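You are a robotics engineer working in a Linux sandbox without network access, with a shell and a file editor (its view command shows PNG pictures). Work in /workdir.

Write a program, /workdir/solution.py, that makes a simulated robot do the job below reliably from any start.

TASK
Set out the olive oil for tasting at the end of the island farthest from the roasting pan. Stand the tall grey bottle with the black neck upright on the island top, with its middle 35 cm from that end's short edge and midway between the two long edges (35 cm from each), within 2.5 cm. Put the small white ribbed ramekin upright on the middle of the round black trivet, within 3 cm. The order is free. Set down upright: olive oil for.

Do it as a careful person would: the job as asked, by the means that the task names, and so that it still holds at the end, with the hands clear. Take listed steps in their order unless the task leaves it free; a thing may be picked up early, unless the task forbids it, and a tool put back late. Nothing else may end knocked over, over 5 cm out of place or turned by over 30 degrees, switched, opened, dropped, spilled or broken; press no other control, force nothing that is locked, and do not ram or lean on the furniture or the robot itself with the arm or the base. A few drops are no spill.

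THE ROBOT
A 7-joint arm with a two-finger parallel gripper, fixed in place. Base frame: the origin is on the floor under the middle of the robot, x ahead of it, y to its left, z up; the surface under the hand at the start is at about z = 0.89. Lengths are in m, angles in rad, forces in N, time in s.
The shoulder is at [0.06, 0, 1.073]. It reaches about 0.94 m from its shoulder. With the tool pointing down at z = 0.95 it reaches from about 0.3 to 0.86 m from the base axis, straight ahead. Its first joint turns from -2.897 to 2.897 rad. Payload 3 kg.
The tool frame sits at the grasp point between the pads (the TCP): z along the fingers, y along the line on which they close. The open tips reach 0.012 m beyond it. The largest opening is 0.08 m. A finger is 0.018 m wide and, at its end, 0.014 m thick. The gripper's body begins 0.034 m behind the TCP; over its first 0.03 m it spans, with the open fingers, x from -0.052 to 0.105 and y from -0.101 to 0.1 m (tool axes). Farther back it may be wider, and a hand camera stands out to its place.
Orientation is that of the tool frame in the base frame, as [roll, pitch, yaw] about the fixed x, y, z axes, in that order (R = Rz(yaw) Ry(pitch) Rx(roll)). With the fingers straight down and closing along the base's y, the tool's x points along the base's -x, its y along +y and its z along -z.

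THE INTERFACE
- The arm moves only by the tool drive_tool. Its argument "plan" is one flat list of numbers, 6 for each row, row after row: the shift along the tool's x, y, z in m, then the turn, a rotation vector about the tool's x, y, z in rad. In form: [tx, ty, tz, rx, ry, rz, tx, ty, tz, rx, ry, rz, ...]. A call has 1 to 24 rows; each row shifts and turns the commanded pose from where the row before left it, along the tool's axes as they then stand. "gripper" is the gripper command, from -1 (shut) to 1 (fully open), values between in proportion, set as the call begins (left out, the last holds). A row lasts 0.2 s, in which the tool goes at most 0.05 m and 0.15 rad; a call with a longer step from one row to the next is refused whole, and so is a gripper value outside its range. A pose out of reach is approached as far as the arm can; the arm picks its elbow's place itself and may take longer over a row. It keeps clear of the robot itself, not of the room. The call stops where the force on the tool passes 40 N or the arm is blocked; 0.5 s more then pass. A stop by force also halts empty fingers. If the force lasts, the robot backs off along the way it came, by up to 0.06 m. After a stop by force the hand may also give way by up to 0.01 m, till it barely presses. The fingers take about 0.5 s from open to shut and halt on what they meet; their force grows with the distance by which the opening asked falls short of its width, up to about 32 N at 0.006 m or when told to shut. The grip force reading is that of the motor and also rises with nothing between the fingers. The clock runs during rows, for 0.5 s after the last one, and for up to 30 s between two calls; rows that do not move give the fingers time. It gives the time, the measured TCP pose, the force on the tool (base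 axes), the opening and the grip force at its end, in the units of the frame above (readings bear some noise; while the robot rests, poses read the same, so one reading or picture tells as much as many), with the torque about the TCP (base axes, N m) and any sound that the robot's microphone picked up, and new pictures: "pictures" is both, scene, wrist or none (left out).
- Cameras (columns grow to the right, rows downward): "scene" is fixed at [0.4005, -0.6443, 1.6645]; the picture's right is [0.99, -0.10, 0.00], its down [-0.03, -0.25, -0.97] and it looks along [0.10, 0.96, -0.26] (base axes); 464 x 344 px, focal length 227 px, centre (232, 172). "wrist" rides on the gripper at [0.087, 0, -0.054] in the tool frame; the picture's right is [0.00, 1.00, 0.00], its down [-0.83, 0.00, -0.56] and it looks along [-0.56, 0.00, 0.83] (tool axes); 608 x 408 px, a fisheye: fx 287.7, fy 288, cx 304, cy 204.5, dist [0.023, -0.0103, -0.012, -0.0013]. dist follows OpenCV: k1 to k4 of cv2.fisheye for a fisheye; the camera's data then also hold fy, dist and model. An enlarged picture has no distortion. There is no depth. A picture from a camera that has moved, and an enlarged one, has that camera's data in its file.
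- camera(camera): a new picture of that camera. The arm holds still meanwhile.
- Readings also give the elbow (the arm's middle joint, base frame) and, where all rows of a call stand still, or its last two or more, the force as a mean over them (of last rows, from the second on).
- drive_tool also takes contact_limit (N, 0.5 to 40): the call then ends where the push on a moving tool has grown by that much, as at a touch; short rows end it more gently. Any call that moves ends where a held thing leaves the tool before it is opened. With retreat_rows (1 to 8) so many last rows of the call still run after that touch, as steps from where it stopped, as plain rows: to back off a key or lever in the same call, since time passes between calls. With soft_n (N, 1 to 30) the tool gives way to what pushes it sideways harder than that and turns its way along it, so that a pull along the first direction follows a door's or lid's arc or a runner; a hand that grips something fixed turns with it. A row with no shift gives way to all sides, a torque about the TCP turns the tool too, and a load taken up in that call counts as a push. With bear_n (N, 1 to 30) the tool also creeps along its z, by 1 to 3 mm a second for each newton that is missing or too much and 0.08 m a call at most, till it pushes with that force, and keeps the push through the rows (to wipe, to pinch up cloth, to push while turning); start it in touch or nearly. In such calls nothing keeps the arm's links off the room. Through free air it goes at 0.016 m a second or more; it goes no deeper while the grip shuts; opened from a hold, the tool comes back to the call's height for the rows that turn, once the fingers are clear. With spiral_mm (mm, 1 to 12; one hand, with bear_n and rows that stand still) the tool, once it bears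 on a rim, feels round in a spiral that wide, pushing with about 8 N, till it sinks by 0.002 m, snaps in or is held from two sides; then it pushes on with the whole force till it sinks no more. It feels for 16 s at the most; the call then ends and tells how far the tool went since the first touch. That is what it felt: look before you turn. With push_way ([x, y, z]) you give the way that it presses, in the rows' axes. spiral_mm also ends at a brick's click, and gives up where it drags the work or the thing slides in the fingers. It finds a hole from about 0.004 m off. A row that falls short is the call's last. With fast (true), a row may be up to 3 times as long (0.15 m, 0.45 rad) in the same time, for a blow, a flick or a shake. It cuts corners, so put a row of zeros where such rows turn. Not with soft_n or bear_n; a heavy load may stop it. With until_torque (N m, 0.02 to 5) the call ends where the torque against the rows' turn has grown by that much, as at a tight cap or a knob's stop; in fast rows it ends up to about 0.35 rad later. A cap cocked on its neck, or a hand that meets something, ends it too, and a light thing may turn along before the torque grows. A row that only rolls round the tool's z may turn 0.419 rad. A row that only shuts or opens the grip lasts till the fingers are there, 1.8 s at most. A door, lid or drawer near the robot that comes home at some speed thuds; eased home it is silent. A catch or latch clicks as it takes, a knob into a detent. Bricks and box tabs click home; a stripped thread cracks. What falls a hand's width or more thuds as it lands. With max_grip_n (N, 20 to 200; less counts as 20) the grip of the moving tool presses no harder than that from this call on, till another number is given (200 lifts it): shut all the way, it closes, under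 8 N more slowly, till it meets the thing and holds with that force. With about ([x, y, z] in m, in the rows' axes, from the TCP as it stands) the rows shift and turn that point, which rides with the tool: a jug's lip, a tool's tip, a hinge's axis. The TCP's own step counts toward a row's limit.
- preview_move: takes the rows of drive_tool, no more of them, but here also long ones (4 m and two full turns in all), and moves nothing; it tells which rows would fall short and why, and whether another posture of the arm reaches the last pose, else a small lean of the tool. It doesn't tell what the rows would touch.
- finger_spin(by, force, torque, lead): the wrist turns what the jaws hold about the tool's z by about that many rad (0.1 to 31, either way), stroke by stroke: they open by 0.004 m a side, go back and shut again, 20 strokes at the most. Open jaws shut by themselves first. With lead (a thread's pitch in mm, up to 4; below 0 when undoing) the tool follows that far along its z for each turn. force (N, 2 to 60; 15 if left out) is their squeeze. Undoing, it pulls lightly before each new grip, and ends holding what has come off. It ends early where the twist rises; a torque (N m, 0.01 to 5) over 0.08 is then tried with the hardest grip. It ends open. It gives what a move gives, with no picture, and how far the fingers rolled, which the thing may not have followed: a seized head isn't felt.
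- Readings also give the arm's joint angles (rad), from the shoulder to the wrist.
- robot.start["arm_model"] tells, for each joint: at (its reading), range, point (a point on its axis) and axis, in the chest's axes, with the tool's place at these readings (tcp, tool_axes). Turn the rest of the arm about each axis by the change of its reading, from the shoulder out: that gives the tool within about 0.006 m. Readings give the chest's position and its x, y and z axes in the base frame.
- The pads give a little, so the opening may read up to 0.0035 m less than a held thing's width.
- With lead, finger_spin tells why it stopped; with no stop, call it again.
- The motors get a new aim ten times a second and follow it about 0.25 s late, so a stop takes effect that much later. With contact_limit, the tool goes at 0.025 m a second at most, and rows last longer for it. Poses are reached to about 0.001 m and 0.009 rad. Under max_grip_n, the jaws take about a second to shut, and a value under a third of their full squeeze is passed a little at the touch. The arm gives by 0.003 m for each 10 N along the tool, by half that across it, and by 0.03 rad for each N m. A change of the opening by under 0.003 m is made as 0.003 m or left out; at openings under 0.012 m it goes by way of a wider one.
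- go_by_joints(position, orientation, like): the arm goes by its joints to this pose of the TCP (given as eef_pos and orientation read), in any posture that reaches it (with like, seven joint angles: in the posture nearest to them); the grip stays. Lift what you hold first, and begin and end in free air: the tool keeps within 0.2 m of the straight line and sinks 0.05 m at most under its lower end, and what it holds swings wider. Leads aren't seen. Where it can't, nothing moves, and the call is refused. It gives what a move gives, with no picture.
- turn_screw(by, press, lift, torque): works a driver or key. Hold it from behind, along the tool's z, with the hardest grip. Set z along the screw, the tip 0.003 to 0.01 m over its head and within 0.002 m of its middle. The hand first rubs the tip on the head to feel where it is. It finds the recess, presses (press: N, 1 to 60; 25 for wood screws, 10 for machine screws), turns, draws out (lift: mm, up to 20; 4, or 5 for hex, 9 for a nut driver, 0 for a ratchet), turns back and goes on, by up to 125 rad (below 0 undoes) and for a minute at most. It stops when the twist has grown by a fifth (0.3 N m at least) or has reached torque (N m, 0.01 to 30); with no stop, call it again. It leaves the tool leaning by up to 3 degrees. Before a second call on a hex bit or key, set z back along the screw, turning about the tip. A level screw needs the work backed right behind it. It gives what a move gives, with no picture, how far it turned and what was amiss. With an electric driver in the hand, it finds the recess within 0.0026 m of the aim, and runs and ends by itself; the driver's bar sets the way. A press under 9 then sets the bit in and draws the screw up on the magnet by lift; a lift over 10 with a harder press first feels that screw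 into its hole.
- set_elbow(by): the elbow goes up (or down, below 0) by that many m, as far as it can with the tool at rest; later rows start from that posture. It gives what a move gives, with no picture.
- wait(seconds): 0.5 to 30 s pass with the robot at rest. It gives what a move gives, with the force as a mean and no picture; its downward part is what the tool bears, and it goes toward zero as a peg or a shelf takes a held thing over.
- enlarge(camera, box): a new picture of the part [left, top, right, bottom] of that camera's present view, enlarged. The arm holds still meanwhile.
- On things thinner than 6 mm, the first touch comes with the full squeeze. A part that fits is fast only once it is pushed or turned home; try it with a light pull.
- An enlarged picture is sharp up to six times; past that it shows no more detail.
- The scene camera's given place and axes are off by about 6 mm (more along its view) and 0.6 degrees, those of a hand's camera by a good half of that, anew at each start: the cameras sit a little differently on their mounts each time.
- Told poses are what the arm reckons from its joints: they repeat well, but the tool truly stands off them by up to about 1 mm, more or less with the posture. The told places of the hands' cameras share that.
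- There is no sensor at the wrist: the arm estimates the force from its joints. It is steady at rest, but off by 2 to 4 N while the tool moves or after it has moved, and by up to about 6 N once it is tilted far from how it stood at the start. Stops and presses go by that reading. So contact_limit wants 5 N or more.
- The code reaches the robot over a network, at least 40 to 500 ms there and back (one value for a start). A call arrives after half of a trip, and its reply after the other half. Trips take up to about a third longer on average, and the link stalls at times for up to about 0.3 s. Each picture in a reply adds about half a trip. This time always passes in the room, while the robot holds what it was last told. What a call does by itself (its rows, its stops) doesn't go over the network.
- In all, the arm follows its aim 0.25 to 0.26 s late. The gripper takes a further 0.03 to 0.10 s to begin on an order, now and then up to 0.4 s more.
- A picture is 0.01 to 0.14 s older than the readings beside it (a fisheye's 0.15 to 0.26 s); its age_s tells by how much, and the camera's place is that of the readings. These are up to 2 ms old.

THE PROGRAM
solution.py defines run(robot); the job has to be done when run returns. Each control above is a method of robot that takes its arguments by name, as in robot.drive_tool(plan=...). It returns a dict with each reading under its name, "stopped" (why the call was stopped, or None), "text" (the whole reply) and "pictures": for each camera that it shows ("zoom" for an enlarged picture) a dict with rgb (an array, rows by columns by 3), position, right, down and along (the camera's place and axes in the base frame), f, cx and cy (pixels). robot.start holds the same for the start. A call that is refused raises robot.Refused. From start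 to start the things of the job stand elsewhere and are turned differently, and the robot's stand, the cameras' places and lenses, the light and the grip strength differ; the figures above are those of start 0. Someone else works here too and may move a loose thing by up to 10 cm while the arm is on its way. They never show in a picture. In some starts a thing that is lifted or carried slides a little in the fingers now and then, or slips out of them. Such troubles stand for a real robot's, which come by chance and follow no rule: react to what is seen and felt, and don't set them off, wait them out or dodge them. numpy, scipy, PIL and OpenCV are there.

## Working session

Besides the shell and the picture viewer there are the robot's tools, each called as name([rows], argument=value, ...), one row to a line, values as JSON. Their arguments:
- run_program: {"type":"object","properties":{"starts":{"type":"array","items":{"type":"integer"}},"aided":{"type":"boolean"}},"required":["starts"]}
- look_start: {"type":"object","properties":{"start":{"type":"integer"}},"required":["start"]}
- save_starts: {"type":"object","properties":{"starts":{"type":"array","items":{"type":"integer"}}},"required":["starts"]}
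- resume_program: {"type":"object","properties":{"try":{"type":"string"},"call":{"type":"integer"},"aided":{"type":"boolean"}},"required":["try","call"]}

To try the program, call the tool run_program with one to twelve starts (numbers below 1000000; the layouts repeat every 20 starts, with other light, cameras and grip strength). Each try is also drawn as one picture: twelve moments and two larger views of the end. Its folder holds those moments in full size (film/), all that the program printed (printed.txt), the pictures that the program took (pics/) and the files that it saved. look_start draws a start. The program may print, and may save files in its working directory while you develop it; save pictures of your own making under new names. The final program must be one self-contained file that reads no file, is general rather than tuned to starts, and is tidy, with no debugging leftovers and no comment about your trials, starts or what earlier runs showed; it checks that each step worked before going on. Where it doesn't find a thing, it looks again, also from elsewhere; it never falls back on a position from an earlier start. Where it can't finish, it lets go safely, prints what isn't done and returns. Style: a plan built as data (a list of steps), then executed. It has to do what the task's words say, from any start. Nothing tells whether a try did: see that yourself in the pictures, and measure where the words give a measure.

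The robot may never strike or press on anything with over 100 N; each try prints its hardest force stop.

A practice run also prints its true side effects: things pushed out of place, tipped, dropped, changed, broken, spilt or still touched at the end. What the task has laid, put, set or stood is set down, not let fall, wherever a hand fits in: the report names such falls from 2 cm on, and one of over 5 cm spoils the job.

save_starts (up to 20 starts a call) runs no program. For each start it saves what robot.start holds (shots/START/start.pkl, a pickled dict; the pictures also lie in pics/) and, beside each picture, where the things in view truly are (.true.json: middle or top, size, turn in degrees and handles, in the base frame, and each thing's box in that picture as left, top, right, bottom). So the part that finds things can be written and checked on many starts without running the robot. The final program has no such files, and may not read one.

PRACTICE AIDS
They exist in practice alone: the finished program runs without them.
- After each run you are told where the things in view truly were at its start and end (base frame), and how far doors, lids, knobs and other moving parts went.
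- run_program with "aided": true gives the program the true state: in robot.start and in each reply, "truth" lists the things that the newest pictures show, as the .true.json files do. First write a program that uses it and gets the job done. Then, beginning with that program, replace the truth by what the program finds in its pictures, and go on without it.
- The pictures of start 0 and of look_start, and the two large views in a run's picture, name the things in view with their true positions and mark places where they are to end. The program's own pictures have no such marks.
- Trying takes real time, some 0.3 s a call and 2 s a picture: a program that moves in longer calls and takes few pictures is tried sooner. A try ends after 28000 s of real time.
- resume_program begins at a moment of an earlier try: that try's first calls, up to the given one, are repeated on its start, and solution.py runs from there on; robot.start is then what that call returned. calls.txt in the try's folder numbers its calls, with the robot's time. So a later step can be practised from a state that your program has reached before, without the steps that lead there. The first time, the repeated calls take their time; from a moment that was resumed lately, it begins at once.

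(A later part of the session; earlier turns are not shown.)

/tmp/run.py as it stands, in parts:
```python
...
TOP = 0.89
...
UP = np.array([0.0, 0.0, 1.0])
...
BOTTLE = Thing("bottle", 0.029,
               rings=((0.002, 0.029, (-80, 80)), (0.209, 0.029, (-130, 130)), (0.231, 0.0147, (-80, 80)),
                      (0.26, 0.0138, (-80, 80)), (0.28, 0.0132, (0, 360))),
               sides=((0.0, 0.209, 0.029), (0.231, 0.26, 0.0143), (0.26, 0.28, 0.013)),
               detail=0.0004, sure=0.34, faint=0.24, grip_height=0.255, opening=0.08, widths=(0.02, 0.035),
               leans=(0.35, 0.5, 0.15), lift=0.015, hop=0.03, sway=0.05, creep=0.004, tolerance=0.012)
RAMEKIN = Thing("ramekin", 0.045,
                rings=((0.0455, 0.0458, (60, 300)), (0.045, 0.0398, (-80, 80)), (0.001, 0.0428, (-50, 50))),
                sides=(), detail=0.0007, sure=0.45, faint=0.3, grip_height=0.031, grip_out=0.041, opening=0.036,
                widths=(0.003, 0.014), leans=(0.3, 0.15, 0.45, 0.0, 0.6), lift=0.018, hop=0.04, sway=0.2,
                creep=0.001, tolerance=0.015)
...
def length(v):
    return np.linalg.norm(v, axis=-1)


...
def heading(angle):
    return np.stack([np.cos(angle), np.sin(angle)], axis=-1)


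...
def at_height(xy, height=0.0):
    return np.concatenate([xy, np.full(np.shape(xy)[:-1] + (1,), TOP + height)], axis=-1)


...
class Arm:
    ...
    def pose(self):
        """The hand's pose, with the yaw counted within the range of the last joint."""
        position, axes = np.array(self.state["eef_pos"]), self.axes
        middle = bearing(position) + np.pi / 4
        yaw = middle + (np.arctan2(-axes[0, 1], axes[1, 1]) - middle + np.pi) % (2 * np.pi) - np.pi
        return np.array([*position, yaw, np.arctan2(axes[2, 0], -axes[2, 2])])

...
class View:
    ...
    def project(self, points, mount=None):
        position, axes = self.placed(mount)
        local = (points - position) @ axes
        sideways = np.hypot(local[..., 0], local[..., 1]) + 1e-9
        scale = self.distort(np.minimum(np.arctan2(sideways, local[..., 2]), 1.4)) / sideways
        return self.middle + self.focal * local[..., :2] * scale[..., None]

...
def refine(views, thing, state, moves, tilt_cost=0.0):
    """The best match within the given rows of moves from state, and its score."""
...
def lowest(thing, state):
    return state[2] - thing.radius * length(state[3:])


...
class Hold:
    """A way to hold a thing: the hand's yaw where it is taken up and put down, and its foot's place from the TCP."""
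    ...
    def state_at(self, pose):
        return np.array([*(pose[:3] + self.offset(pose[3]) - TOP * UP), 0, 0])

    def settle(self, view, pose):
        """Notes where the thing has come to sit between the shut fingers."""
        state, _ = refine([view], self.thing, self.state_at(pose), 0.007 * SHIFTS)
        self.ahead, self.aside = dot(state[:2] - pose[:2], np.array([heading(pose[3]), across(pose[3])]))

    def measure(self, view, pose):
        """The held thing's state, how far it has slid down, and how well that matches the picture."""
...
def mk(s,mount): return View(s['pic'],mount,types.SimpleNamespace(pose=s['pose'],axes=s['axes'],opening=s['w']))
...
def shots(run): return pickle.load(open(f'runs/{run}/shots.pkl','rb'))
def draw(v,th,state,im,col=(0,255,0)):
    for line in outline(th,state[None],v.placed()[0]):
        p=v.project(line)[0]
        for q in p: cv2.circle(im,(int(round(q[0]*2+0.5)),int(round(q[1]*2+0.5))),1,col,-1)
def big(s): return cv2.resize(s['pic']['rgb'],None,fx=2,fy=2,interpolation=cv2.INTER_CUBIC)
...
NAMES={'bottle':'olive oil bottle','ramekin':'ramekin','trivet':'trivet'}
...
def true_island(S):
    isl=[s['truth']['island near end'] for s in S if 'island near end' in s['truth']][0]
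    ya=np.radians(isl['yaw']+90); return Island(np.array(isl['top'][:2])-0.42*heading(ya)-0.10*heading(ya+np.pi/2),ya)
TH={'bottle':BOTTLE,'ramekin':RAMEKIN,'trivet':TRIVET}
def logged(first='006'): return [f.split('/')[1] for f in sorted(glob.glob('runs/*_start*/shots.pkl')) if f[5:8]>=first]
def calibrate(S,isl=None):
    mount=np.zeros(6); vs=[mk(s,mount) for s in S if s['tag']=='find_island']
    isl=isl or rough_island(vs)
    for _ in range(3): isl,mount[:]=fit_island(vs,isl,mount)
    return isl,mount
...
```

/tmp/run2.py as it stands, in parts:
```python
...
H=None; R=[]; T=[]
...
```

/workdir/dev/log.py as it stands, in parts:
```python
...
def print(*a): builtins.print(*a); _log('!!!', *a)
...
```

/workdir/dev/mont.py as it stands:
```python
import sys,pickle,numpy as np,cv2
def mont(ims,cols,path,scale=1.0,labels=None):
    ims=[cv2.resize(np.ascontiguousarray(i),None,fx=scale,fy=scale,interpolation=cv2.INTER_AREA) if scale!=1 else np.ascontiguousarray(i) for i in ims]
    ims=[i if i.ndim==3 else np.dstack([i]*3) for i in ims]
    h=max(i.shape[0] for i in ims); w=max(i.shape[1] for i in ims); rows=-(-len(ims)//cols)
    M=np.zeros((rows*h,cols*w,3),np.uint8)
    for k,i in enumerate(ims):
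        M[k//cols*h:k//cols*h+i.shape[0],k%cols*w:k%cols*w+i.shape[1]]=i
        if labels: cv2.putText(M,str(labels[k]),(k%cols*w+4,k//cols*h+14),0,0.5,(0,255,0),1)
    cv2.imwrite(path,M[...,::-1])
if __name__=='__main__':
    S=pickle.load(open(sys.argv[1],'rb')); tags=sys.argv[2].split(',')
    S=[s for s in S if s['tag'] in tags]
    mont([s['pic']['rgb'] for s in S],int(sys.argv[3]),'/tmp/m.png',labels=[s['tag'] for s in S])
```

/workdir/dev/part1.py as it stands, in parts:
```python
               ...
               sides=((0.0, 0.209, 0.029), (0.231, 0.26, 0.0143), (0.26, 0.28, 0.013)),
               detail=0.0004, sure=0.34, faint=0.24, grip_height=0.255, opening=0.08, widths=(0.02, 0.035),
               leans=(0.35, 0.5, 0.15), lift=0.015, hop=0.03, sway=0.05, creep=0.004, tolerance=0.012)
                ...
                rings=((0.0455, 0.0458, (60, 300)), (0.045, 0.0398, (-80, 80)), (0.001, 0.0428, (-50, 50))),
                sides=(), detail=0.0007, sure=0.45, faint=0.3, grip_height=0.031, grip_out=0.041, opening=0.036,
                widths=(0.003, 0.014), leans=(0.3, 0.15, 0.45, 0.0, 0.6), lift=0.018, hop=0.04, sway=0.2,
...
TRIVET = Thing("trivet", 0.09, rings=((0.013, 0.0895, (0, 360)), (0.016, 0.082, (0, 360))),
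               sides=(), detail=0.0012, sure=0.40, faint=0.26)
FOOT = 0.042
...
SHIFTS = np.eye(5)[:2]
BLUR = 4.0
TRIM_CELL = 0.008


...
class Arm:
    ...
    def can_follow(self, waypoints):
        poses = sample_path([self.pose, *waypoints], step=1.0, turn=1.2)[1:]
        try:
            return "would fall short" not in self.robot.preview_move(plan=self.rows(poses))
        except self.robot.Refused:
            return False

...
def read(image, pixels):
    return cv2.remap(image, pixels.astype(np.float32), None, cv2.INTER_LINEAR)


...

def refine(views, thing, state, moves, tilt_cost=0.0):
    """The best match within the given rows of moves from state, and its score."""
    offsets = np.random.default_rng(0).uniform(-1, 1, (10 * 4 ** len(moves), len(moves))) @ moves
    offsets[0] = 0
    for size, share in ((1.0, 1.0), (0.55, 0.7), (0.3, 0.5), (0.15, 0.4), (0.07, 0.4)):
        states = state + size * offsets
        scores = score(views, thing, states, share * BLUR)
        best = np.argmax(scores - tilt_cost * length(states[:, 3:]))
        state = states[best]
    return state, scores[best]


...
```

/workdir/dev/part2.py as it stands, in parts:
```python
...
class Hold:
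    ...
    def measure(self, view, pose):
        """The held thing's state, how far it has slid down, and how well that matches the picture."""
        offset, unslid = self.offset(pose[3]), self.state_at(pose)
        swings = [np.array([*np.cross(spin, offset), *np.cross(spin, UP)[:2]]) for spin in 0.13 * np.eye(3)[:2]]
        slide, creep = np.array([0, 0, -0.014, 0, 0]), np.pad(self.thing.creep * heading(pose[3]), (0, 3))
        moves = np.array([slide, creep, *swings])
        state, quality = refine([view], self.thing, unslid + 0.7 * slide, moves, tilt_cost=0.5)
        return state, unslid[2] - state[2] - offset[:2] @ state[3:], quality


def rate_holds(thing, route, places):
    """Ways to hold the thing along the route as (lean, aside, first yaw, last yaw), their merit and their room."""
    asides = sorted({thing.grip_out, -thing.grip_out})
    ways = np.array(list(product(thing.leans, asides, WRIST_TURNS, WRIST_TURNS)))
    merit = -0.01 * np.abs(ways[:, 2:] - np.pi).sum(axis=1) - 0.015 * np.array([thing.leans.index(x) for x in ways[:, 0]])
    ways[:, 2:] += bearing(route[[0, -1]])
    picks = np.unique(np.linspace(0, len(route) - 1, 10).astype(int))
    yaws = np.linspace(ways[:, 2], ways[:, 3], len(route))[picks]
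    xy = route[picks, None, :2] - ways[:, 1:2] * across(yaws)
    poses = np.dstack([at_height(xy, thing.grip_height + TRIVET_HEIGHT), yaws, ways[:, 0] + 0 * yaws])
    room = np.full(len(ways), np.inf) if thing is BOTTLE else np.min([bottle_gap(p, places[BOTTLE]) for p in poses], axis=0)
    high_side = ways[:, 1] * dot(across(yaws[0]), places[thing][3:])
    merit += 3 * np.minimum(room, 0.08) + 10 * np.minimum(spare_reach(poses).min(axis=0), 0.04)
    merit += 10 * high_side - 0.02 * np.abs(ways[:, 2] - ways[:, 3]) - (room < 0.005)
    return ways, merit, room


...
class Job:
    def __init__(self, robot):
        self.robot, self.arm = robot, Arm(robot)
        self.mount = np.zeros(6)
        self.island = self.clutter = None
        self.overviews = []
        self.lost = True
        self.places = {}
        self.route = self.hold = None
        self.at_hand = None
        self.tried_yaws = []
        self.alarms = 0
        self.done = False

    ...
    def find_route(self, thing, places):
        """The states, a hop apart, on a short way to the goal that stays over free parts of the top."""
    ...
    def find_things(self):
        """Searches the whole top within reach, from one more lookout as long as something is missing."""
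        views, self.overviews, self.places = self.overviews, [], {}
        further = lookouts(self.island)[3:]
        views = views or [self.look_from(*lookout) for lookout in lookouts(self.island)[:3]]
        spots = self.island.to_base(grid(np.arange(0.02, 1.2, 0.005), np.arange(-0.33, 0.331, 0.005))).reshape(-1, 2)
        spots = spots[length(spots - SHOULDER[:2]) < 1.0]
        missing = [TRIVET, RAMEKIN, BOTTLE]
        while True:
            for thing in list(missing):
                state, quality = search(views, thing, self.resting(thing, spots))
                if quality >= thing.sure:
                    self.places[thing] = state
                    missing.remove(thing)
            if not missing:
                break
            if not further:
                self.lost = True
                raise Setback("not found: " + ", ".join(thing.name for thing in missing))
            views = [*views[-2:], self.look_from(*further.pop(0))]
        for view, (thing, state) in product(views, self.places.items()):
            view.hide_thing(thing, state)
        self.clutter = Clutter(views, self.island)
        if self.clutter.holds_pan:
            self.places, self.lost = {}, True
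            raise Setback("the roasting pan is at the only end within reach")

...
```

```bash
cd /workdir && cat > /tmp/t.py <<'EOF'
ims=[]
for run,k in (('013_start45',22),('014_start52',49),('014_start58',32),('010_start25',41)):
    S=shots(run); s=S[k]; v=mk(s,calibrate(S,true_island(S))[1]); H=Hold(RAMEKIN,*s['hold'][1:]); pose=s['pose']
    a,sl,q=H.measure(v,pose)
    offset, unslid = H.offset(pose[3]), H.state_at(pose)
    swings = [np.array([*np.cross(spin, offset), *np.cross(spin, UP)[:2]]) for spin in 0.13 * np.eye(3)[:2]]
    b,qb=refine([v],RAMEKIN,unslid,np.array([[0,0,0.002,0,0],[0.002,0,0,0,0],[0,0.002,0,0,0],*swings]),0.5)
    t=s['truth']['ramekin']; print(run,s['hold'],'\n  found',a,'%.3f %.2f'%(sl,q),'unslid',b,'%.2f'%qb,'true',t['centre'],t['tilt'],t.get('foot_top_z'))
    im=big(s); draw(v,RAMEKIN,a,im,(255,0,0)); draw(v,RAMEKIN,b,im,(0,255,0))
    c=v.project(at_height(a[:2],a[2]+0.03)[None])[0]*2; x,y=int(c[0]),int(min(c[1],560)); ims.append(im[y-256:y+256,max(x-330,0):x+330])
mont(ims,2,'/tmp/m.png',1.1)
EOF
cat dev/part1.py dev/part2.py dev/data.py /tmp/t.py > /tmp/run.py && python /tmp/run.py
```

```text
013_start45 ('ramekin', np.float64(0.6), array([3.657, 3.531]), np.float64(-0.0401180944526555), np.float64(-0.00032852998694320873)) 
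  found [ 0.295  0.368  0.004 -0.088 -0.011] 0.012 0.63 unslid [ 0.296  0.367  0.014 -0.049  0.043] 0.68 true [0.295, 0.368, 0.927] 5 [0.9, 0.955]
014_start52 ('ramekin', np.float64(0.3), array([3.357, 3.308]), np.float64(-0.03806463786540086), np.float64(-0.002139805518662766)) 
  found [ 0.367  0.366  0.017 -0.018  0.012] 0.001 0.58 unslid [ 0.366  0.366  0.01  -0.044  0.101] 0.66 true [0.366, 0.369, 0.929] 3 [0.903, 0.955]
014_start58 ('ramekin', np.float64(0.3), array([3.681, 3.748]), np.float64(-0.038346882929774395), np.float64(-0.0012637790027990106)) 
  found [ 0.436  0.498  0.008  0.    -0.025] 0.010 0.58 unslid [ 0.436  0.498  0.014 -0.033  0.051] 0.71 true [0.435, 0.499, 0.928] 4 [0.9, 0.955]
010_start25 ('ramekin', np.float64(0.6), array([3.593, 3.53 ]), np.float64(-0.03838866276510072), np.float64(0.00029803892248609146)) 
  found [ 0.663  0.488  0.027 -0.05   0.   ] 0.004 0.58 unslid [ 0.663  0.487  0.029 -0.04   0.022] 0.61 true [0.662, 0.489, 0.942] 5 [0.914, 0.969]
```

View /tmp/m.png

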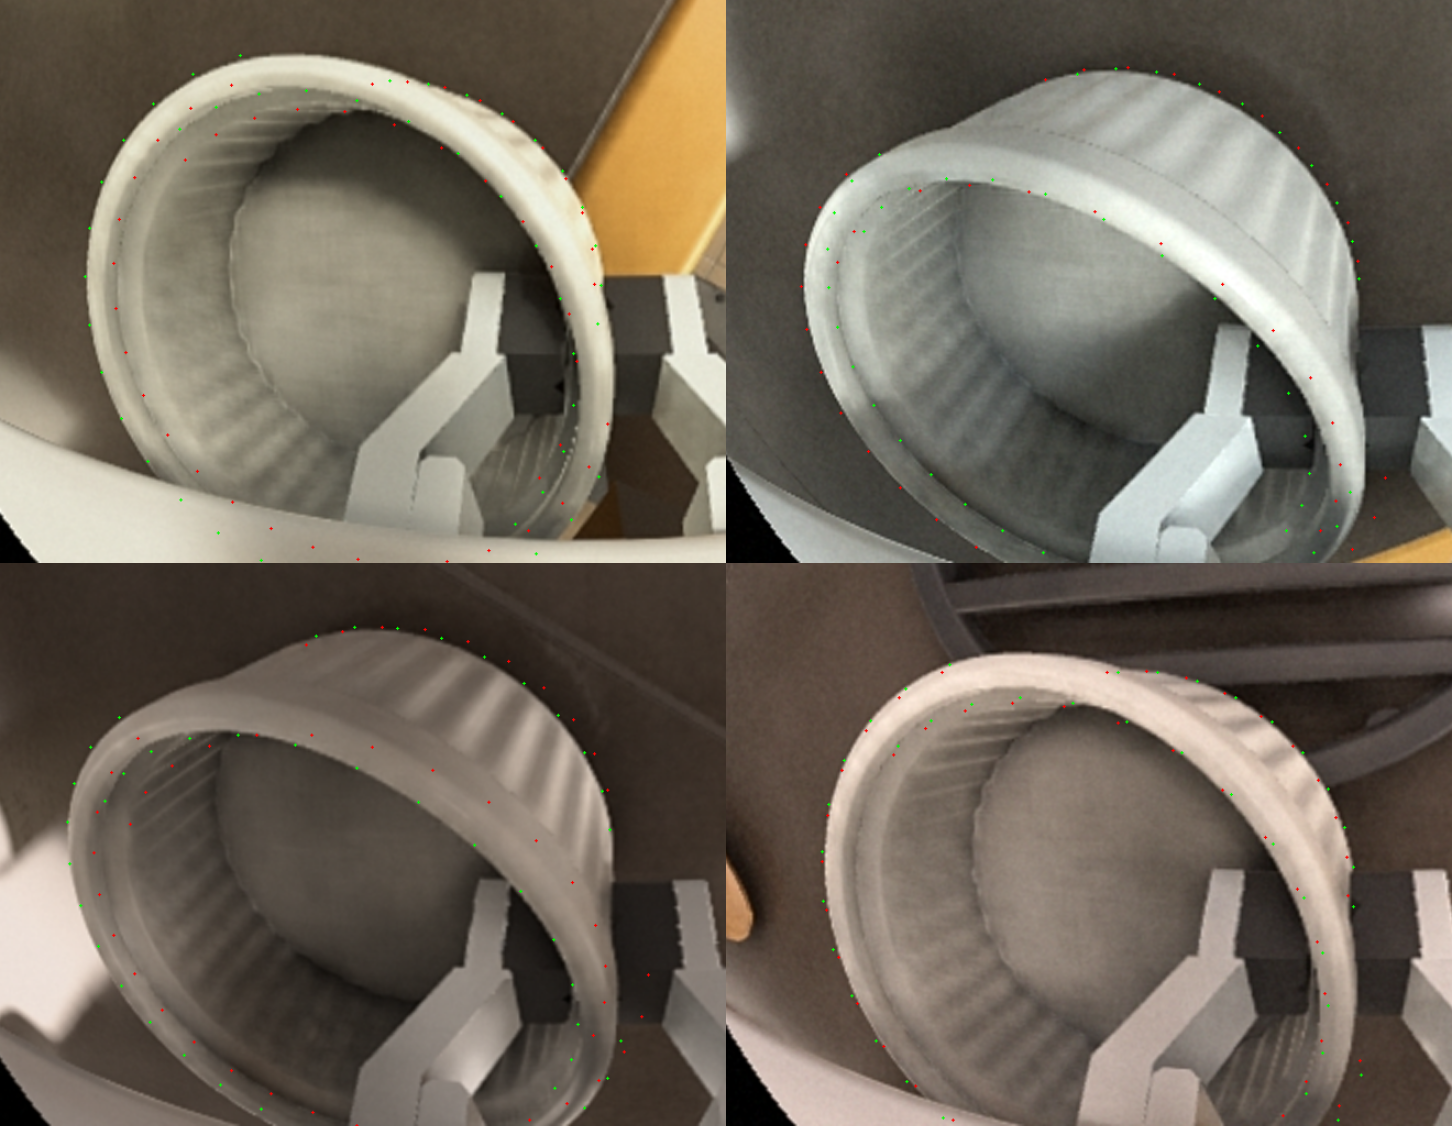

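```bash
cd /workdir && cat > /tmp/held2.py <<'EOF'
from multiprocessing import Pool
cv2.setNumThreads(1)
np.set_printoptions(precision=1)
def variant(depths,half,cost,creep=None,swing=0.13):
    def measure(self, view, pose):
        offset, unslid = self.offset(pose[3]), self.state_at(pose)
        swings = [np.array([*np.cross(spin, offset), *np.cross(spin, UP)[:2]]) for spin in swing * np.eye(3)[:2]]
        down = -np.eye(5)[2]
        moves = np.array([half*down, np.pad((creep or self.thing.creep) * heading(pose[3]), (0, 3)), *swings])
        fits=[refine([view], self.thing, unslid + d * down, moves, tilt_cost=cost) for d in depths]
        state, quality = max(fits,key=lambda f:f[1]-cost*length(f[0][3:]))
        return state, unslid[2] - state[2] - offset[:2] @ state[3:], quality
    return measure
V={'old':variant((0.0098,),0.014,0.5),'3x':variant((0,0.01,0.02),0.005,0.5),'3x c.2':variant((0,0.01,0.02),0.005,0.2),'2x':variant((0,0.015),0.008,0.3),'3x c.2 creep':variant((0,0.01,0.02),0.005,0.2,0.003)}
def job(run):
    S=shots(run); mount=calibrate(S,true_island(S))[1]; H=None; out=[]
    for k,s in enumerate(S):
        if not(s['w']<0.0345 and s['hold']): H=None; continue
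        th=TH[s['hold'][0]]
        if not th.widths[0]<s['w']<th.widths[1]: continue
        t=s['truth'][NAMES[th.name]]; v=mk(s,mount); pose=s['pose']
        if H is None:
            H=Hold(th,pose[4],None,np.sign(s['hold'][3])*th.grip_out); H.settle(v,pose); z0=t['centre'][2]-pose[2]; continue
        if th is BOTTLE and k%3 and t['tilt']<1: continue
        row=[]
        for f in V.values():
            t0=time.time(); a,sl,q=f(H,v,pose); row.append((1000*(lowest(th,a)-(t['foot_top_z'][0]-TOP)),1000*sl,q,np.degrees(length(a[3:])),time.time()-t0))
        out.append((th.name,run,k,t['tilt'],1000*(z0-t['centre'][2]+pose[2]-(0 if th is BOTTLE else 41*np.radians(t['tilt']))*1e-3),row))
    return out
R=[r for r in logged('010') if r not in('013_start50','010_start26')]
with Pool(2) as p: E=sum(p.map(job,R,chunksize=1),[])
pickle.dump(E,open('/tmp/H.pkl','wb'))
for n in('bottle','ramekin'):
    e=[x for x in E if x[0]==n]; sl=np.array([x[4] for x in e]); tilt=np.array([x[3] for x in e]); M=np.array([x[5] for x in e]); print(n,len(e),'unslid',(sl<4).sum(),'slid',(sl>8).sum())
    for j,name in enumerate(V):
        m=M[:,j]; print('  %-14s'%name,'lowest err',np.percentile(m[:,0],[0,2,50,98,100]),'slide when none',np.percentile(m[sl<4,1],[0,50,98,100]),'when slid',np.sort(m[sl>8,1])[:4],'q min %.2f'%m[:,2].min(),'tilt err',np.percentile(m[:,3]-tilt,[0,50,100]),'t %.1f'%m[:,4].mean())
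EOF
cat dev/part1.py dev/part2.py dev/data.py /tmp/held2.py > /tmp/run.py && time timeout 570 python /tmp/run.py
```

```text
bottle 163 unslid 155 slid 7
  old            lowest err [-2.9 -2.5 -0.1  2.2  4. ] slide when none [-4.6  0.3  3.4  4.7] when slid [10.4 12.9 14.8 15.6] q min 0.41 tilt err [-1.   0.2  1. ] t 0.2
  3x             lowest err [-3.7 -2.6 -0.1  2.5  4.2] slide when none [-3.9  0.4  3.2  4.7] when slid [10.3 12.8 15.1 15.7] q min 0.41 tilt err [-1.   0.2  1. ] t 0.4
  3x c.2         lowest err [-3.7 -2.7 -0.2  2.5  4.2] slide when none [-3.9  0.5  3.5  4.8] when slid [10.2 13.2 14.8 15.5] q min 0.41 tilt err [-1.   0.2  1.3] t 0.4
  2x             lowest err [-2.8 -2.6 -0.1  2.5  4.6] slide when none [-4.3  0.4  3.6  4.8] when slid [10.3 12.9 14.9 15.6] q min 0.41 tilt err [-0.9  0.2  1. ] t 0.3
  3x c.2 creep   lowest err [-5.5 -2.9 -0.1  2.3  4.4] slide when none [-4.1  0.4  3.5  4.6] when slid [10.5 13.3 14.9 15.3] q min 0.41 tilt err [-0.9  0.2  1.4] t 0.4
ramekin 396 unslid 372 slid 24
  old            lowest err [-9.7 -3.8  1.7  3.8  5. ] slide when none [-4.3  0.4  3.9 11.7] when slid [11.4 11.6 11.7 12.3] q min 0.51 tilt err [-3.7 -0.7  5. ] t 0.1
  3x             lowest err [-8.2 -3.2  1.7  3.9  4.4] slide when none [-2.5  0.8  4.1 11.4] when slid [11.6 11.8 12.1 12.2] q min 0.50 tilt err [-3.9 -1.   3.2] t 0.2
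  3x c.2         lowest err [-10.   -6.2   1.5   3.6   4.7] slide when none [-4.2  0.5  6.6 11.8] when slid [ 8.7  8.8 11.5 11.7] q min 0.52 tilt err [-3.7 -0.6  5.3] t 0.2
  2x             lowest err [-10.   -4.    1.6   3.7   4.9] slide when none [-4.2  0.5  4.3 11.4] when slid [ 8.8 10.7 11.3 11.6] q min 0.50 tilt err [-3.7 -0.7  5.4] t 0.2
  3x c.2 creep   lowest err [-10.2  -9.2   1.2   3.6   4.9] slide when none [-4.1  0.8 11.4 12.1] when slid [ 8.2  8.7 11.6 11.7] q min 0.52 tilt err [-3.7 -0.4  5.5] t 0.2
real	6m0.978s
user	11m42.977s
sys	0m5.350s
```

```bash
cd /workdir && cat > /tmp/held3.py <<'EOF'
from multiprocessing import Pool
cv2.setNumThreads(1)
def fits(self, view, pose):
    offset, unslid = self.offset(pose[3]), self.state_at(pose)
    swings = [np.array([*np.cross(spin, offset), *np.cross(spin, UP)[:2]]) for spin in 0.13 * np.eye(3)[:2]]
    down = -np.eye(5)[2]
    moves = np.array([0.005*down, np.pad(self.thing.creep * heading(pose[3]), (0, 3)), *swings])
    F=[refine([view], self.thing, unslid + d * down, moves, tilt_cost=0.5) for d in (0,0.01,0.02)]
    return [(unslid[2] - s[2] - offset[:2] @ s[3:],q,length(s[3:])) for s,q in F]
def job(run):
    S=shots(run); mount=calibrate(S,true_island(S))[1]; H=None; out=[]
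    for k,s in enumerate(S):
        if not(s['w']<0.0345 and s['hold']): H=None; continue
        th=TH[s['hold'][0]]
        if not th.widths[0]<s['w']<th.widths[1]: continue
        t=s['truth'][NAMES[th.name]]; v=mk(s,mount); pose=s['pose']
        if H is None:
            H=Hold(th,pose[4],None,np.sign(s['hold'][3])*th.grip_out); H.settle(v,pose); z0=t['centre'][2]-pose[2]; continue
        sl=1000*(z0-t['centre'][2]+pose[2]-(0 if th is BOTTLE else 41*np.radians(t['tilt']))*1e-3)
        if th is BOTTLE and sl<3 and k%6: continue
        out.append((th.name,run,k,t['tilt'],sl,fits(H,v,pose)))
    return out
R=[r for r in logged('006') if r not in('013_start50','010_start26') and r[:3]!='008']
with Pool(2) as p: E=sum(p.map(job,R,chunksize=1),[])
pickle.dump(E,open('/tmp/H.pkl','wb'))
for n in('bottle','ramekin'):
    e=[x for x in E if x[0]==n]; sl=np.array([x[4] for x in e]); F=np.array([x[5] for x in e]); print(n,len(e),'unslid',(sl<4).sum(),'slid',(sl>8).sum())
    for c in (0,2,4,6,8,12):
        m=F[...,1]-0.5*F[...,2]-c*np.clip(F[...,0],0,0.01); got=F[np.arange(len(F)),m.argmax(1),0]
        print('  slide cost',c,'false alarms',(got[sl<4]>0.007).sum(),'missed',(got[sl>8]<0.007).sum(),np.round(sl[(sl>8)&(got<0.007)],1))
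EOF
cat dev/part1.py dev/part2.py dev/data.py /tmp/held3.py > /tmp/run.py && time timeout 570 python /tmp/run.py
```

```text
bottle 130 unslid 79 slid 33
  slide cost 0 false alarms 0 missed 0 []
  slide cost 2 false alarms 0 missed 0 []
  slide cost 4 false alarms 0 missed 0 []
  slide cost 6 false alarms 0 missed 0 []
  slide cost 8 false alarms 0 missed 0 []
  slide cost 12 false alarms 0 missed 0 []
ramekin 537 unslid 501 slid 36
  slide cost 0 false alarms 4 missed 0 []
  slide cost 2 false alarms 1 missed 0 []
  slide cost 4 false alarms 1 missed 0 []
  slide cost 6 false alarms 1 missed 0 []
  slide cost 8 false alarms 0 missed 0 []
  slide cost 12 false alarms 0 missed 0 []
real	2m21.890s
user	4m28.764s
sys	0m7.354s
```

```bash
cd /workdir && python - <<'EOF'
p='dev/part2.py'; s=open(p).read()
a=s.index('        slide, creep = np.array([0, 0, -0.014'); b=s.index('def rate_holds(')
s=s[:a]+'''        down, creep = np.array([0, 0, -0.01, 0, 0]), np.pad(self.thing.creep * heading(pose[3]), (0, 3))
        fits = []
        for depth in range(3):
            state, quality = refine([view], self.thing, unslid + depth * down, np.array([down / 2, creep, *swings]))
            slide = unslid[2] - state[2] - offset[:2] @ state[3:]
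            fits.append((quality - TILT_COST * length(state[3:]) - 8 * np.clip(slide, 0, 0.01), state, slide, quality))
        return max(fits, key=lambda fit: fit[0])[1:]


'''+s[b:]
s=s.replace('''        self.lost = True
        self.places = {}
''','''        self.lost = True
        self.leniency = 0.0
        self.places = {}
''',1)
s=s.replace("                if quality >= thing.sure:\n","                if quality >= thing.sure * (1 - self.leniency):\n")
s=s.replace('''            if not further:
                self.lost = True
''','''            if not further:
                self.lost, self.leniency = True, min(self.leniency + 0.06, 0.18)
''')
open(p,'w').write(s)
p='dev/part1.py'; s=open(p).read()
s=s.replace("def refine(views, thing, state, moves, tilt_cost=0.0):","def refine(views, thing, state, moves):")
s=s.replace("best = np.argmax(scores - tilt_cost * length(states[:, 3:]))","best = np.argmax(scores - TILT_COST * length(states[:, 3:]))")
s=s.replace("BLUR = 4.0\n","BLUR = 4.0\nTILT_COST = 0.5\n")
s=s.replace("sure=0.34, faint","sure=0.33, faint").replace("sure=0.45, faint","sure=0.5, faint").replace("sure=0.40, faint","sure=0.39, faint")
open(p,'w').write(s)
EOF
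grep -n "leniency\|sure" dev/part1.py dev/part2.py | cut -c1-160
cat > dev/hack2.py <<'EOF'

# test only: the first ways and lookouts show nothing; then the beliefs are wrong, as if things had been moved
_H = dict(rough=0, things=0, search=0)
_rough = rough_island
def rough_island(views):
    _H['rough'] += 1
    return None if _H['rough'] <= 7 else _rough(views)
_s2 = search
def search(views, thing, states):
    s, q = _s2(views, thing, states)
    if thing is BOTTLE and len(views) > 1:
        _H['search'] += 1
        if _H['search'] <= 3: q = 0
    return s, q
_ft = Job.find_things
def _ft2(self):
    _ft(self)
    _H['things'] += 1
    if _H['things'] == 1: self.places[BOTTLE] = self.places[BOTTLE] + [0.06, -0.06, 0, 0, 0]
_ap = Job.approach
def _ap2(self, thing):
    _ap(self, thing)
    if thing is RAMEKIN and not _H.get('t'):
        _H['t'] = 1
        k = int(self.arm.state['t'] * 10) % 2
        self.places[TRIVET] = self.places[TRIVET] + ([0.02, 0.02, 0, 0, 0], [-0.05, 0.07, 0, 0, 0])[k]
        print('trivet belief off', k)
        self.route = self.find_route(thing, self.places)
Job.find_things, Job.approach = _ft2, _ap2
_fly = Arm.fly
def _fl(self, pose):
    if not self.can_follow([pose]): print('by joints', pose)
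    return _fly(self, pose)
Arm.fly = _fl
EOF
cat dev/part1.py dev/part2.py dev/log.py dev/hack2.py > solution.py
```

```text
dev/part1.py:60:    sure: float               # match at which it counts as seen
dev/part1.py:78:               detail=0.0004, sure=0.33, faint=0.24, grip_height=0.255, opening=0.08, widths=(0.02, 0.035),
dev/part1.py:82:                sides=(), detail=0.0007, sure=0.5, faint=0.3, grip_height=0.031, grip_out=0.041, opening=0.036,
dev/part1.py:86:               sides=(), detail=0.0012, sure=0.39, faint=0.26)
dev/part2.py:36:    def measure(self, view, pose):
dev/part2.py:75:        self.leniency = 0.0
dev/part2.py:156:        if quality < (thing.faint if shift < 0.012 else thing.sure):
dev/part2.py:180:        state, slide, quality = self.hold.measure(view, self.arm.pose)
dev/part2.py:249:                if quality >= thing.sure * (1 - self.leniency):
dev/part2.py:255:                self.lost, self.leniency = True, min(self.leniency + 0.06, 0.18)
dev/part2.py:266:        """Brings the open fingers just over the thing, and makes sure that it stays where it is."""
dev/part2.py:325:            state, _, quality = self.hold.measure(self.look(), self.arm.pose)
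dev/part2.py:326:            leaning = thing is BOTTLE and quality > thing.sure and length(state[3:]) > 0.035
```

run_program(starts=[12,2,9,11,6], aided=true)

```text
start 12: the program ran to its end; ended at 281 s after 280 calls; force stops 0; side effects: none; picture: runs/015_start12/film.png
truly, at the start (base frame, m): olive oil bottle middle [0.431, 0.598, 1.03], turned 147.0 degrees; island near end top [0.587, 0.559, 0.89], turned -135.0 degrees; ramekin middle [0.334, 0.393, 0.913], turned -21.0 degrees; trivet top [0.714, 0.106, 0.908], turned 31.0 degrees; dial middle [0.29, 0.714, 0.938], turned to 0.0 degrees (shut 0.0, open 355.0); kitchen timer middle [0.29, 0.714, 0.907], turned -55.0 degrees
truly, at the end (base frame, m): olive oil bottle middle [0.467, 0.535, 1.03], turned 156.0 degrees; island near end top [0.587, 0.559, 0.89], turned -135.0 degrees; ramekin middle [0.712, 0.104, 0.931], turned -21.0 degrees; trivet top [0.714, 0.106, 0.908], turned 31.0 degrees
truly, parts that move: dial turns from 0 (shut) to 355 (open) degrees: 0 at the start, 0 to 0 on the way, 0 at the end; kitchen scale tare button slides from 0 (shut) to 2 (open) mm: -0 at the start, -0 to -0 on the way, -0 at the end; towel drawer slides from 0 (shut) to 400 (open) mm: 0 at the start, 0 to 0 on the way, 0 at the end; cutlery drawer slides from 0 (shut) to 400 (open) mm: 0 at the start, 0 to 0 on the way, 0 at the end
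find island: the island's end isn't in sight
approach bottle: it has been moved
trivet belief off 0
carry ramekin: the trivet is no longer at its place
Done: the bottle at its place on the island.
Done: the ramekin on the middle of the trivet.

start 2: the program ran to its end; ended at 447 s after 363 calls; force stops 0; side effects: none; picture: runs/015_start2/film.png
truly, at the start (base frame, m): olive oil bottle middle [0.03, 0.341, 1.03], turned -94.0 degrees; island near end top [0.42, 0.76, 0.89], turned -90.0 degrees; ramekin middle [0.342, 0.549, 0.913], turned 39.0 degrees; trivet top [0.75, 0.455, 0.908], turned -128.0 degrees; dial middle [0.1, 0.66, 0.938], turned to 0.0 degrees (shut 0.0, open 355.0); kitchen timer middle [0.1, 0.66, 0.907], turned -10.0 degrees
truly, at the end (base frame, m): olive oil bottle middle [0.35, 0.658, 1.03], turned -88.0 degrees; island near end top [0.42, 0.76, 0.89], turned -90.0 degrees; ramekin middle [0.747, 0.452, 0.931], turned 175.0 degrees; trivet top [0.75, 0.455, 0.908], turned -128.0 degrees
truly, parts that move: dial turns from 0 (shut) to 355 (open) degrees: 0 at the start, 0 to 0 on the way, 0 at the end; kitchen scale tare button slides from 0 (shut) to 2 (open) mm: -0 at the start, -0 to -0 on the way, -0 at the end
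find island: the island's end isn't in sight
approach ramekin: it has been moved
trivet belief off 1
carry ramekin: it has shifted in the fingers
carry ramekin: the trivet is no longer at its place
by joints [0.242 0.487 1.36  4.355 0.45 ]
carry bottle: it has shifted in the fingers
lift ramekin: it has shifted in the fingers
by joints [0.242 0.487 1.36  4.355 0.45 ]
Done: the bottle at its place on the island.
Done: the ramekin on the middle of the trivet.

start 9: the program ran to its end; ended at 413 s after 305 calls; force stops 0; side effects: none; picture: runs/015_start9/film.png
truly, at the start (base frame, m): olive oil bottle middle [0.179, 0.489, 1.03], turned -24.0 degrees; island near end top [0.37, 0.76, 0.89], turned -90.0 degrees; ramekin middle [0.432, 0.507, 0.913], turned 145.0 degrees; trivet top [0.806, 0.474, 0.908], turned 130.0 degrees; dial middle [0.05, 0.66, 0.938], turned to 0.0 degrees (shut 0.0, open 355.0); kitchen timer middle [0.05, 0.66, 0.907], turned -10.0 degrees
truly, at the end (base frame, m): olive oil bottle middle [0.301, 0.66, 1.03], turned -16.0 degrees; island near end top [0.37, 0.76, 0.89], turned -90.0 degrees; ramekin middle [0.807, 0.473, 0.931], turned 122.0 degrees; trivet top [0.806, 0.474, 0.908], turned 130.0 degrees
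truly, parts that move: dial turns from 0 (shut) to 355 (open) degrees: 0 at the start, 0 to 0 on the way, 0 at the end; kitchen scale tare button slides from 0 (shut) to 2 (open) mm: -0 at the start, -0 to -0 on the way, -0 at the end; towel drawer slides from 0 (shut) to 400 (open) mm: 0 at the start, 0 to 0 on the way, 0 at the end; cutlery drawer slides from 0 (shut) to 400 (open) mm: 0 at the start, 0 to 0 on the way, 0 at the end
find island: the island's end isn't in sight
approach bottle: it has been moved
trivet belief off 0
carry ramekin: the trivet is no longer at its place
lift ramekin: it has shifted in the fingers
Done: the bottle at its place on the island.
Done: the ramekin on the middle of the trivet.

start 11: the program ran to its end; ended at 310 s after 305 calls; force stops 0; side effects: none; picture: runs/015_start11/film.png
truly, at the start (base frame, m): olive oil bottle middle [0.11, 0.394, 1.03], turned 22.0 degrees; island near end top [0.37, 0.71, 0.89], turned -90.0 degrees; ramekin middle [0.324, 0.441, 0.913], turned -86.0 degrees; trivet top [0.513, 0.405, 0.908], turned 4.0 degrees; dial middle [0.05, 0.61, 0.938], turned to 0.0 degrees (shut 0.0, open 355.0); kitchen timer middle [0.05, 0.61, 0.907], turned -10.0 degrees; kitchen scale tare button middle [0.175, 0.734, 0.909], slid to -0.0 (shut 0.0, open 0.002)
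truly, at the end (base frame, m): olive oil bottle middle [0.302, 0.61, 1.03], turned 22.0 degrees; island near end top [0.37, 0.71, 0.89], turned -90.0 degrees; ramekin middle [0.513, 0.403, 0.931], turned -91.0 degrees; trivet top [0.513, 0.405, 0.908], turned 4.0 degrees
truly, parts that move: dial turns from 0 (shut) to 355 (open) degrees: 0 at the start, 0 to 0 on the way, 0 at the end; kitchen scale tare button slides from 0 (shut) to 2 (open) mm: -0 at the start, -0 to -0 on the way, -0 at the end
find island: the island's end isn't in sight
approach ramekin: the bottle is no longer at its place
trivet belief off 1
grasp ramekin: the trivet is no longer at its place
Done: the bottle at its place on the island.
Done: the ramekin on the middle of the trivet.

start 6: the program ran to its end; ended at 293 s after 297 calls; force stops 0; side effects: none; picture: runs/015_start6/film.png
truly, at the start (base frame, m): olive oil bottle middle [-0.001, 0.585, 1.03], turned -71.0 degrees; island near end top [0.37, 0.81, 0.89], turned -90.0 degrees; ramekin middle [0.349, 0.515, 0.913], turned -176.0 degrees; trivet top [0.655, 0.466, 0.908], turned 146.0 degrees; dial middle [0.05, 0.71, 0.938], turned to 0.0 degrees (shut 0.0, open 355.0); kitchen timer middle [0.05, 0.71, 0.907], turned -10.0 degrees
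truly, at the end (base frame, m): olive oil bottle middle [0.303, 0.711, 1.03], turned -67.0 degrees; island near end top [0.37, 0.81, 0.89], turned -90.0 degrees; ramekin middle [0.655, 0.467, 0.931], turned 175.0 degrees; trivet top [0.655, 0.466, 0.908], turned 146.0 degrees
truly, parts that move: dial turns from 0 (shut) to 355 (open) degrees: 0 at the start, 0 to 0 on the way, 0 at the end; kitchen scale tare button slides from 0 (shut) to 2 (open) mm: -0 at the start, -0 to -0 on the way, -0 at the end; towel drawer slides from 0 (shut) to 400 (open) mm: 0 at the start, 0 to 0 on the way, 0 at the end; cutlery drawer slides from 0 (shut) to 400 (open) mm: 0 at the start, 0 to 0 on the way, 0 at the end
find island: the island's end isn't in sight
approach bottle: it has been moved
trivet belief off 1
carry ramekin: the trivet is no longer at its place
Done: the bottle at its place on the island.
Done: the ramekin on the middle of the trivet.
```

View /workdir/runs/015_start2/film.png

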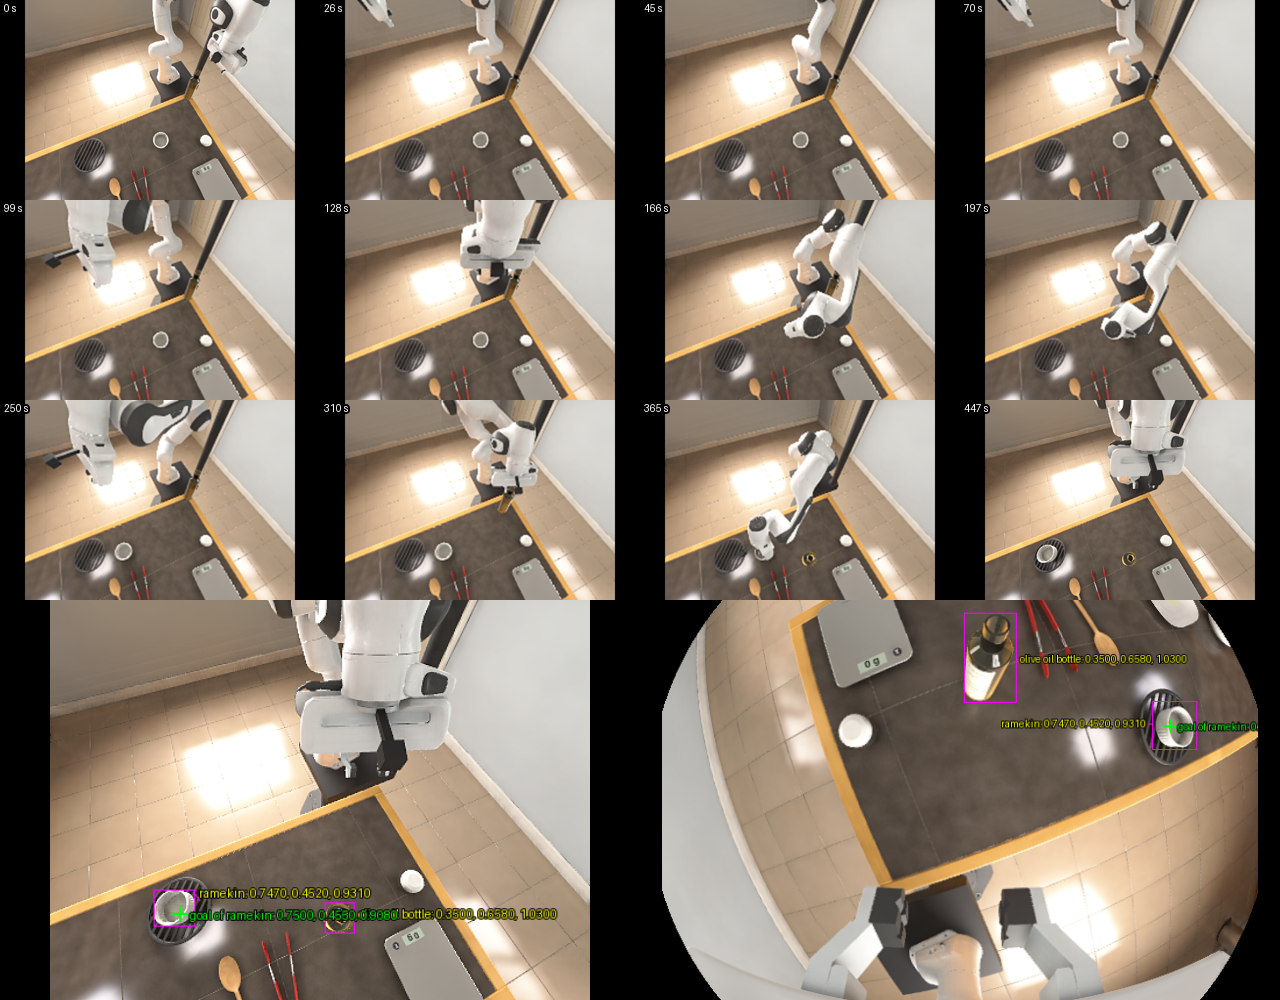

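```bash
cd /workdir && grep -n "^==\|!!!\|cannot\|short\|hold" runs/015_start2/log.txt | cut -c1-150 | tail -62
```

```text
2:!!! find island: the island's end isn't in sight
3:== find_island t 45.8 [ 0.024 -0.469  1.38  -1.655  0.101]
4:== find_things t 108.3 [0.242 0.487 1.36  4.353 0.447]
12:== approach_r t 145.8 [0.382 0.483 1.3   4.128 0.497]
16:!!! approach ramekin: it has been moved
17:== approach_r t 158.0 [0.377 0.531 0.976 4.247 0.298]
20:   hold 0.3 0.041 [-0.1   3.15] route 15
21:!!! trivet belief off 1
22:== grasp_r t 168.9 [0.287 0.487 0.975 1.096 0.302]
24:== lift_r t 174.1 [0.287 0.487 0.924 1.091 0.298]
26:== carry_r t 176.3 [0.286 0.486 0.94  1.094 0.302]
27:   move short [0.327 0.498 0.94  1.307 0.3  ] to [0.327 0.498 0.939 1.315 0.3  ] stopped in row 9: the force on the tool changed by as much as was 
29:!!! carry ramekin: it has shifted in the fingers
30:== set_down_r t 179.8 [0.327 0.498 0.94  1.307 0.3  ]
32:   move short [0.327 0.499 0.94  1.308 0.3  ] to [0.327 0.498 0.917 1.307 0.3  ] stopped in row 3: the force on the tool changed by as much as was 
34:== release_r t 182.5 [0.327 0.499 0.94  1.308 0.3  ]
36:== approach_r t 186.1 [0.326 0.498 1.    1.307 0.3  ]
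39:   hold 0.3 0.041 [-0.35  3.15] route 13
40:== grasp_r t 191.9 [0.316 0.479 0.976 0.809 0.309]
42:== lift_r t 197.4 [0.315 0.481 0.923 0.798 0.295]
44:== carry_r t 199.6 [0.315 0.48  0.939 0.802 0.297]
53:!!! carry ramekin: the trivet is no longer at its place
54:== set_down_r t 223.6 [0.57  0.558 0.953 2.828 0.302]
56:   move short [0.57  0.558 0.926 2.83  0.302] to [0.57  0.558 0.917 2.828 0.302] stopped in row 12: the force on the tool changed by as much as was
58:== release_r t 228.1 [0.57  0.558 0.926 2.83  0.302]
60:== find_things t 231.7 [0.57  0.558 0.986 2.828 0.304]
61:   cannot follow [0.242 0.487 1.36  4.355 0.45 ]
62:!!! by joints [0.242 0.487 1.36  4.355 0.45 ]
63:   cannot follow [0.242 0.487 1.36  4.355 0.45 ]
69:== approach_b t 273.4 [0.249 0.43  1.38  1.155 0.1  ]
72:   hold 0.35 0.0 [2.65 3.15] route 17
73:== grasp_b t 289.4 [0.029 0.342 1.2   4.31  0.349]
75:== lift_b t 294.8 [0.029 0.342 1.145 4.316 0.352]
77:== carry_b t 296.8 [0.029 0.342 1.16  4.316 0.353]
94:!!! carry bottle: it has shifted in the fingers
95:== set_down_b t 342.5 [0.351 0.66  1.16  4.307 0.354]
97:   move short [0.351 0.66  1.151 4.305 0.354] to [0.351 0.66  1.141 4.307 0.354] stopped in row 6: the force on the tool changed by as much as was 
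99:== release_b t 346.2 [0.351 0.66  1.151 4.305 0.354]
101:== approach_r t 350.4 [0.35  0.66  1.211 4.305 0.347]
105:   hold 0.3 -0.041 [2.65 2.9 ] route 7
106:== grasp_r t 361.3 [0.571 0.483 0.977 3.454 0.302]
108:== lift_r t 366.6 [0.573 0.482 0.923 3.455 0.299]
110:!!! lift ramekin: it has shifted in the fingers
111:== set_down_r t 369.6 [0.572 0.481 0.954 3.455 0.298]
113:   move short [0.573 0.481 0.947 3.455 0.3  ] to [0.572 0.481 0.917 3.455 0.298] stopped in row 5: the force on the tool changed by as much as was
115:== release_r t 372.6 [0.573 0.481 0.947 3.455 0.3  ]
117:== approach_r t 376.4 [0.572 0.482 1.008 3.455 0.3  ]
120:   hold 0.3 -0.041 [2.65 2.9 ] route 7
121:== grasp_r t 381.3 [0.569 0.482 0.975 3.455 0.298]
123:== lift_r t 386.4 [0.569 0.48  0.922 3.462 0.304]
125:== carry_r t 389.4 [0.569 0.481 0.953 3.463 0.3  ]
132:== set_down_r t 406.7 [0.759 0.415 0.952 3.485 0.302]
134:   move short [0.759 0.414 0.943 3.489 0.302] to [0.759 0.415 0.917 3.485 0.302] stopped in row 6: the force on the tool changed by as much as was
136:== release_r t 410.1 [0.759 0.414 0.943 3.489 0.302]
138:== confirm_r t 413.9 [0.76  0.414 1.002 3.489 0.302]
139:== review t 413.9 [0.76  0.414 1.002 3.489 0.302]
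140:== find_things t 413.9 [0.76  0.414 1.002 3.489 0.302]
141:   cannot follow [0.242 0.487 1.36  4.355 0.45 ]
142:!!! by joints [0.242 0.487 1.36  4.355 0.45 ]
143:   cannot follow [0.242 0.487 1.36  4.355 0.45 ]
148:!!! Done: the bottle at its place on the island.
149:!!! Done: the ramekin on the middle of the trivet.
```

```bash
cd /workdir && cat dev/part1.py dev/part2.py > /tmp/s.py && awk 'length>120{print FILENAME": "FNR": "length": "$0}' dev/part1.py dev/part2.py; python - <<'EOF'
import ast,re,collections
src=open('/tmp/s.py').read(); t=ast.parse(src)
names=set()
for n in ast.walk(t):
    if isinstance(n,(ast.FunctionDef,ast.ClassDef)): names.add(n.name)
    if isinstance(n,ast.Name) and isinstance(n.ctx,ast.Store): names.add(n.id)
    if isinstance(n,ast.Attribute) and isinstance(n.ctx,ast.Store): names.add(n.attr)
    if isinstance(n,ast.arg): names.add(n.arg)
print([n for n in names if len(re.findall(r'\b'+n+r'\b',src))<2])
for f in ast.walk(t):
    if isinstance(f,ast.FunctionDef):
        st={n.id for n in ast.walk(f) if isinstance(n,ast.Name) and isinstance(n.ctx,ast.Store)}|{a.arg for a in f.args.args}
        ld={n.id for n in ast.walk(f) if isinstance(n,ast.Name) and isinstance(n.ctx,ast.Load)}
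        if st-ld-{'_','self'}: print(f.name,st-ld)
EOF
```

```text
dev/part1.py: 421: 122:     long_edges = points[(np.abs(np.abs(aside) - INNER) < 2 * TRIM_CELL) & (np.sign(aside) * (normals @ sideways) < -0.97)]
dev/part1.py: 495: 123:         taken = cv2.morphologyEx(((bright >= 2) & (bright > 0.6 * seen)).astype(np.uint8), cv2.MORPH_OPEN, np.ones((2, 2)))
dev/part2.py: 53: 122:     merit = -0.01 * np.abs(ways[:, 2:] - np.pi).sum(axis=1) - 0.015 * np.array([thing.leans.index(x) for x in ways[:, 0]])
dev/part2.py: 59: 124:     room = np.full(len(ways), np.inf) if thing is BOTTLE else np.min([bottle_gap(p, places[BOTTLE]) for p in poses], axis=0)
['__str__']
```

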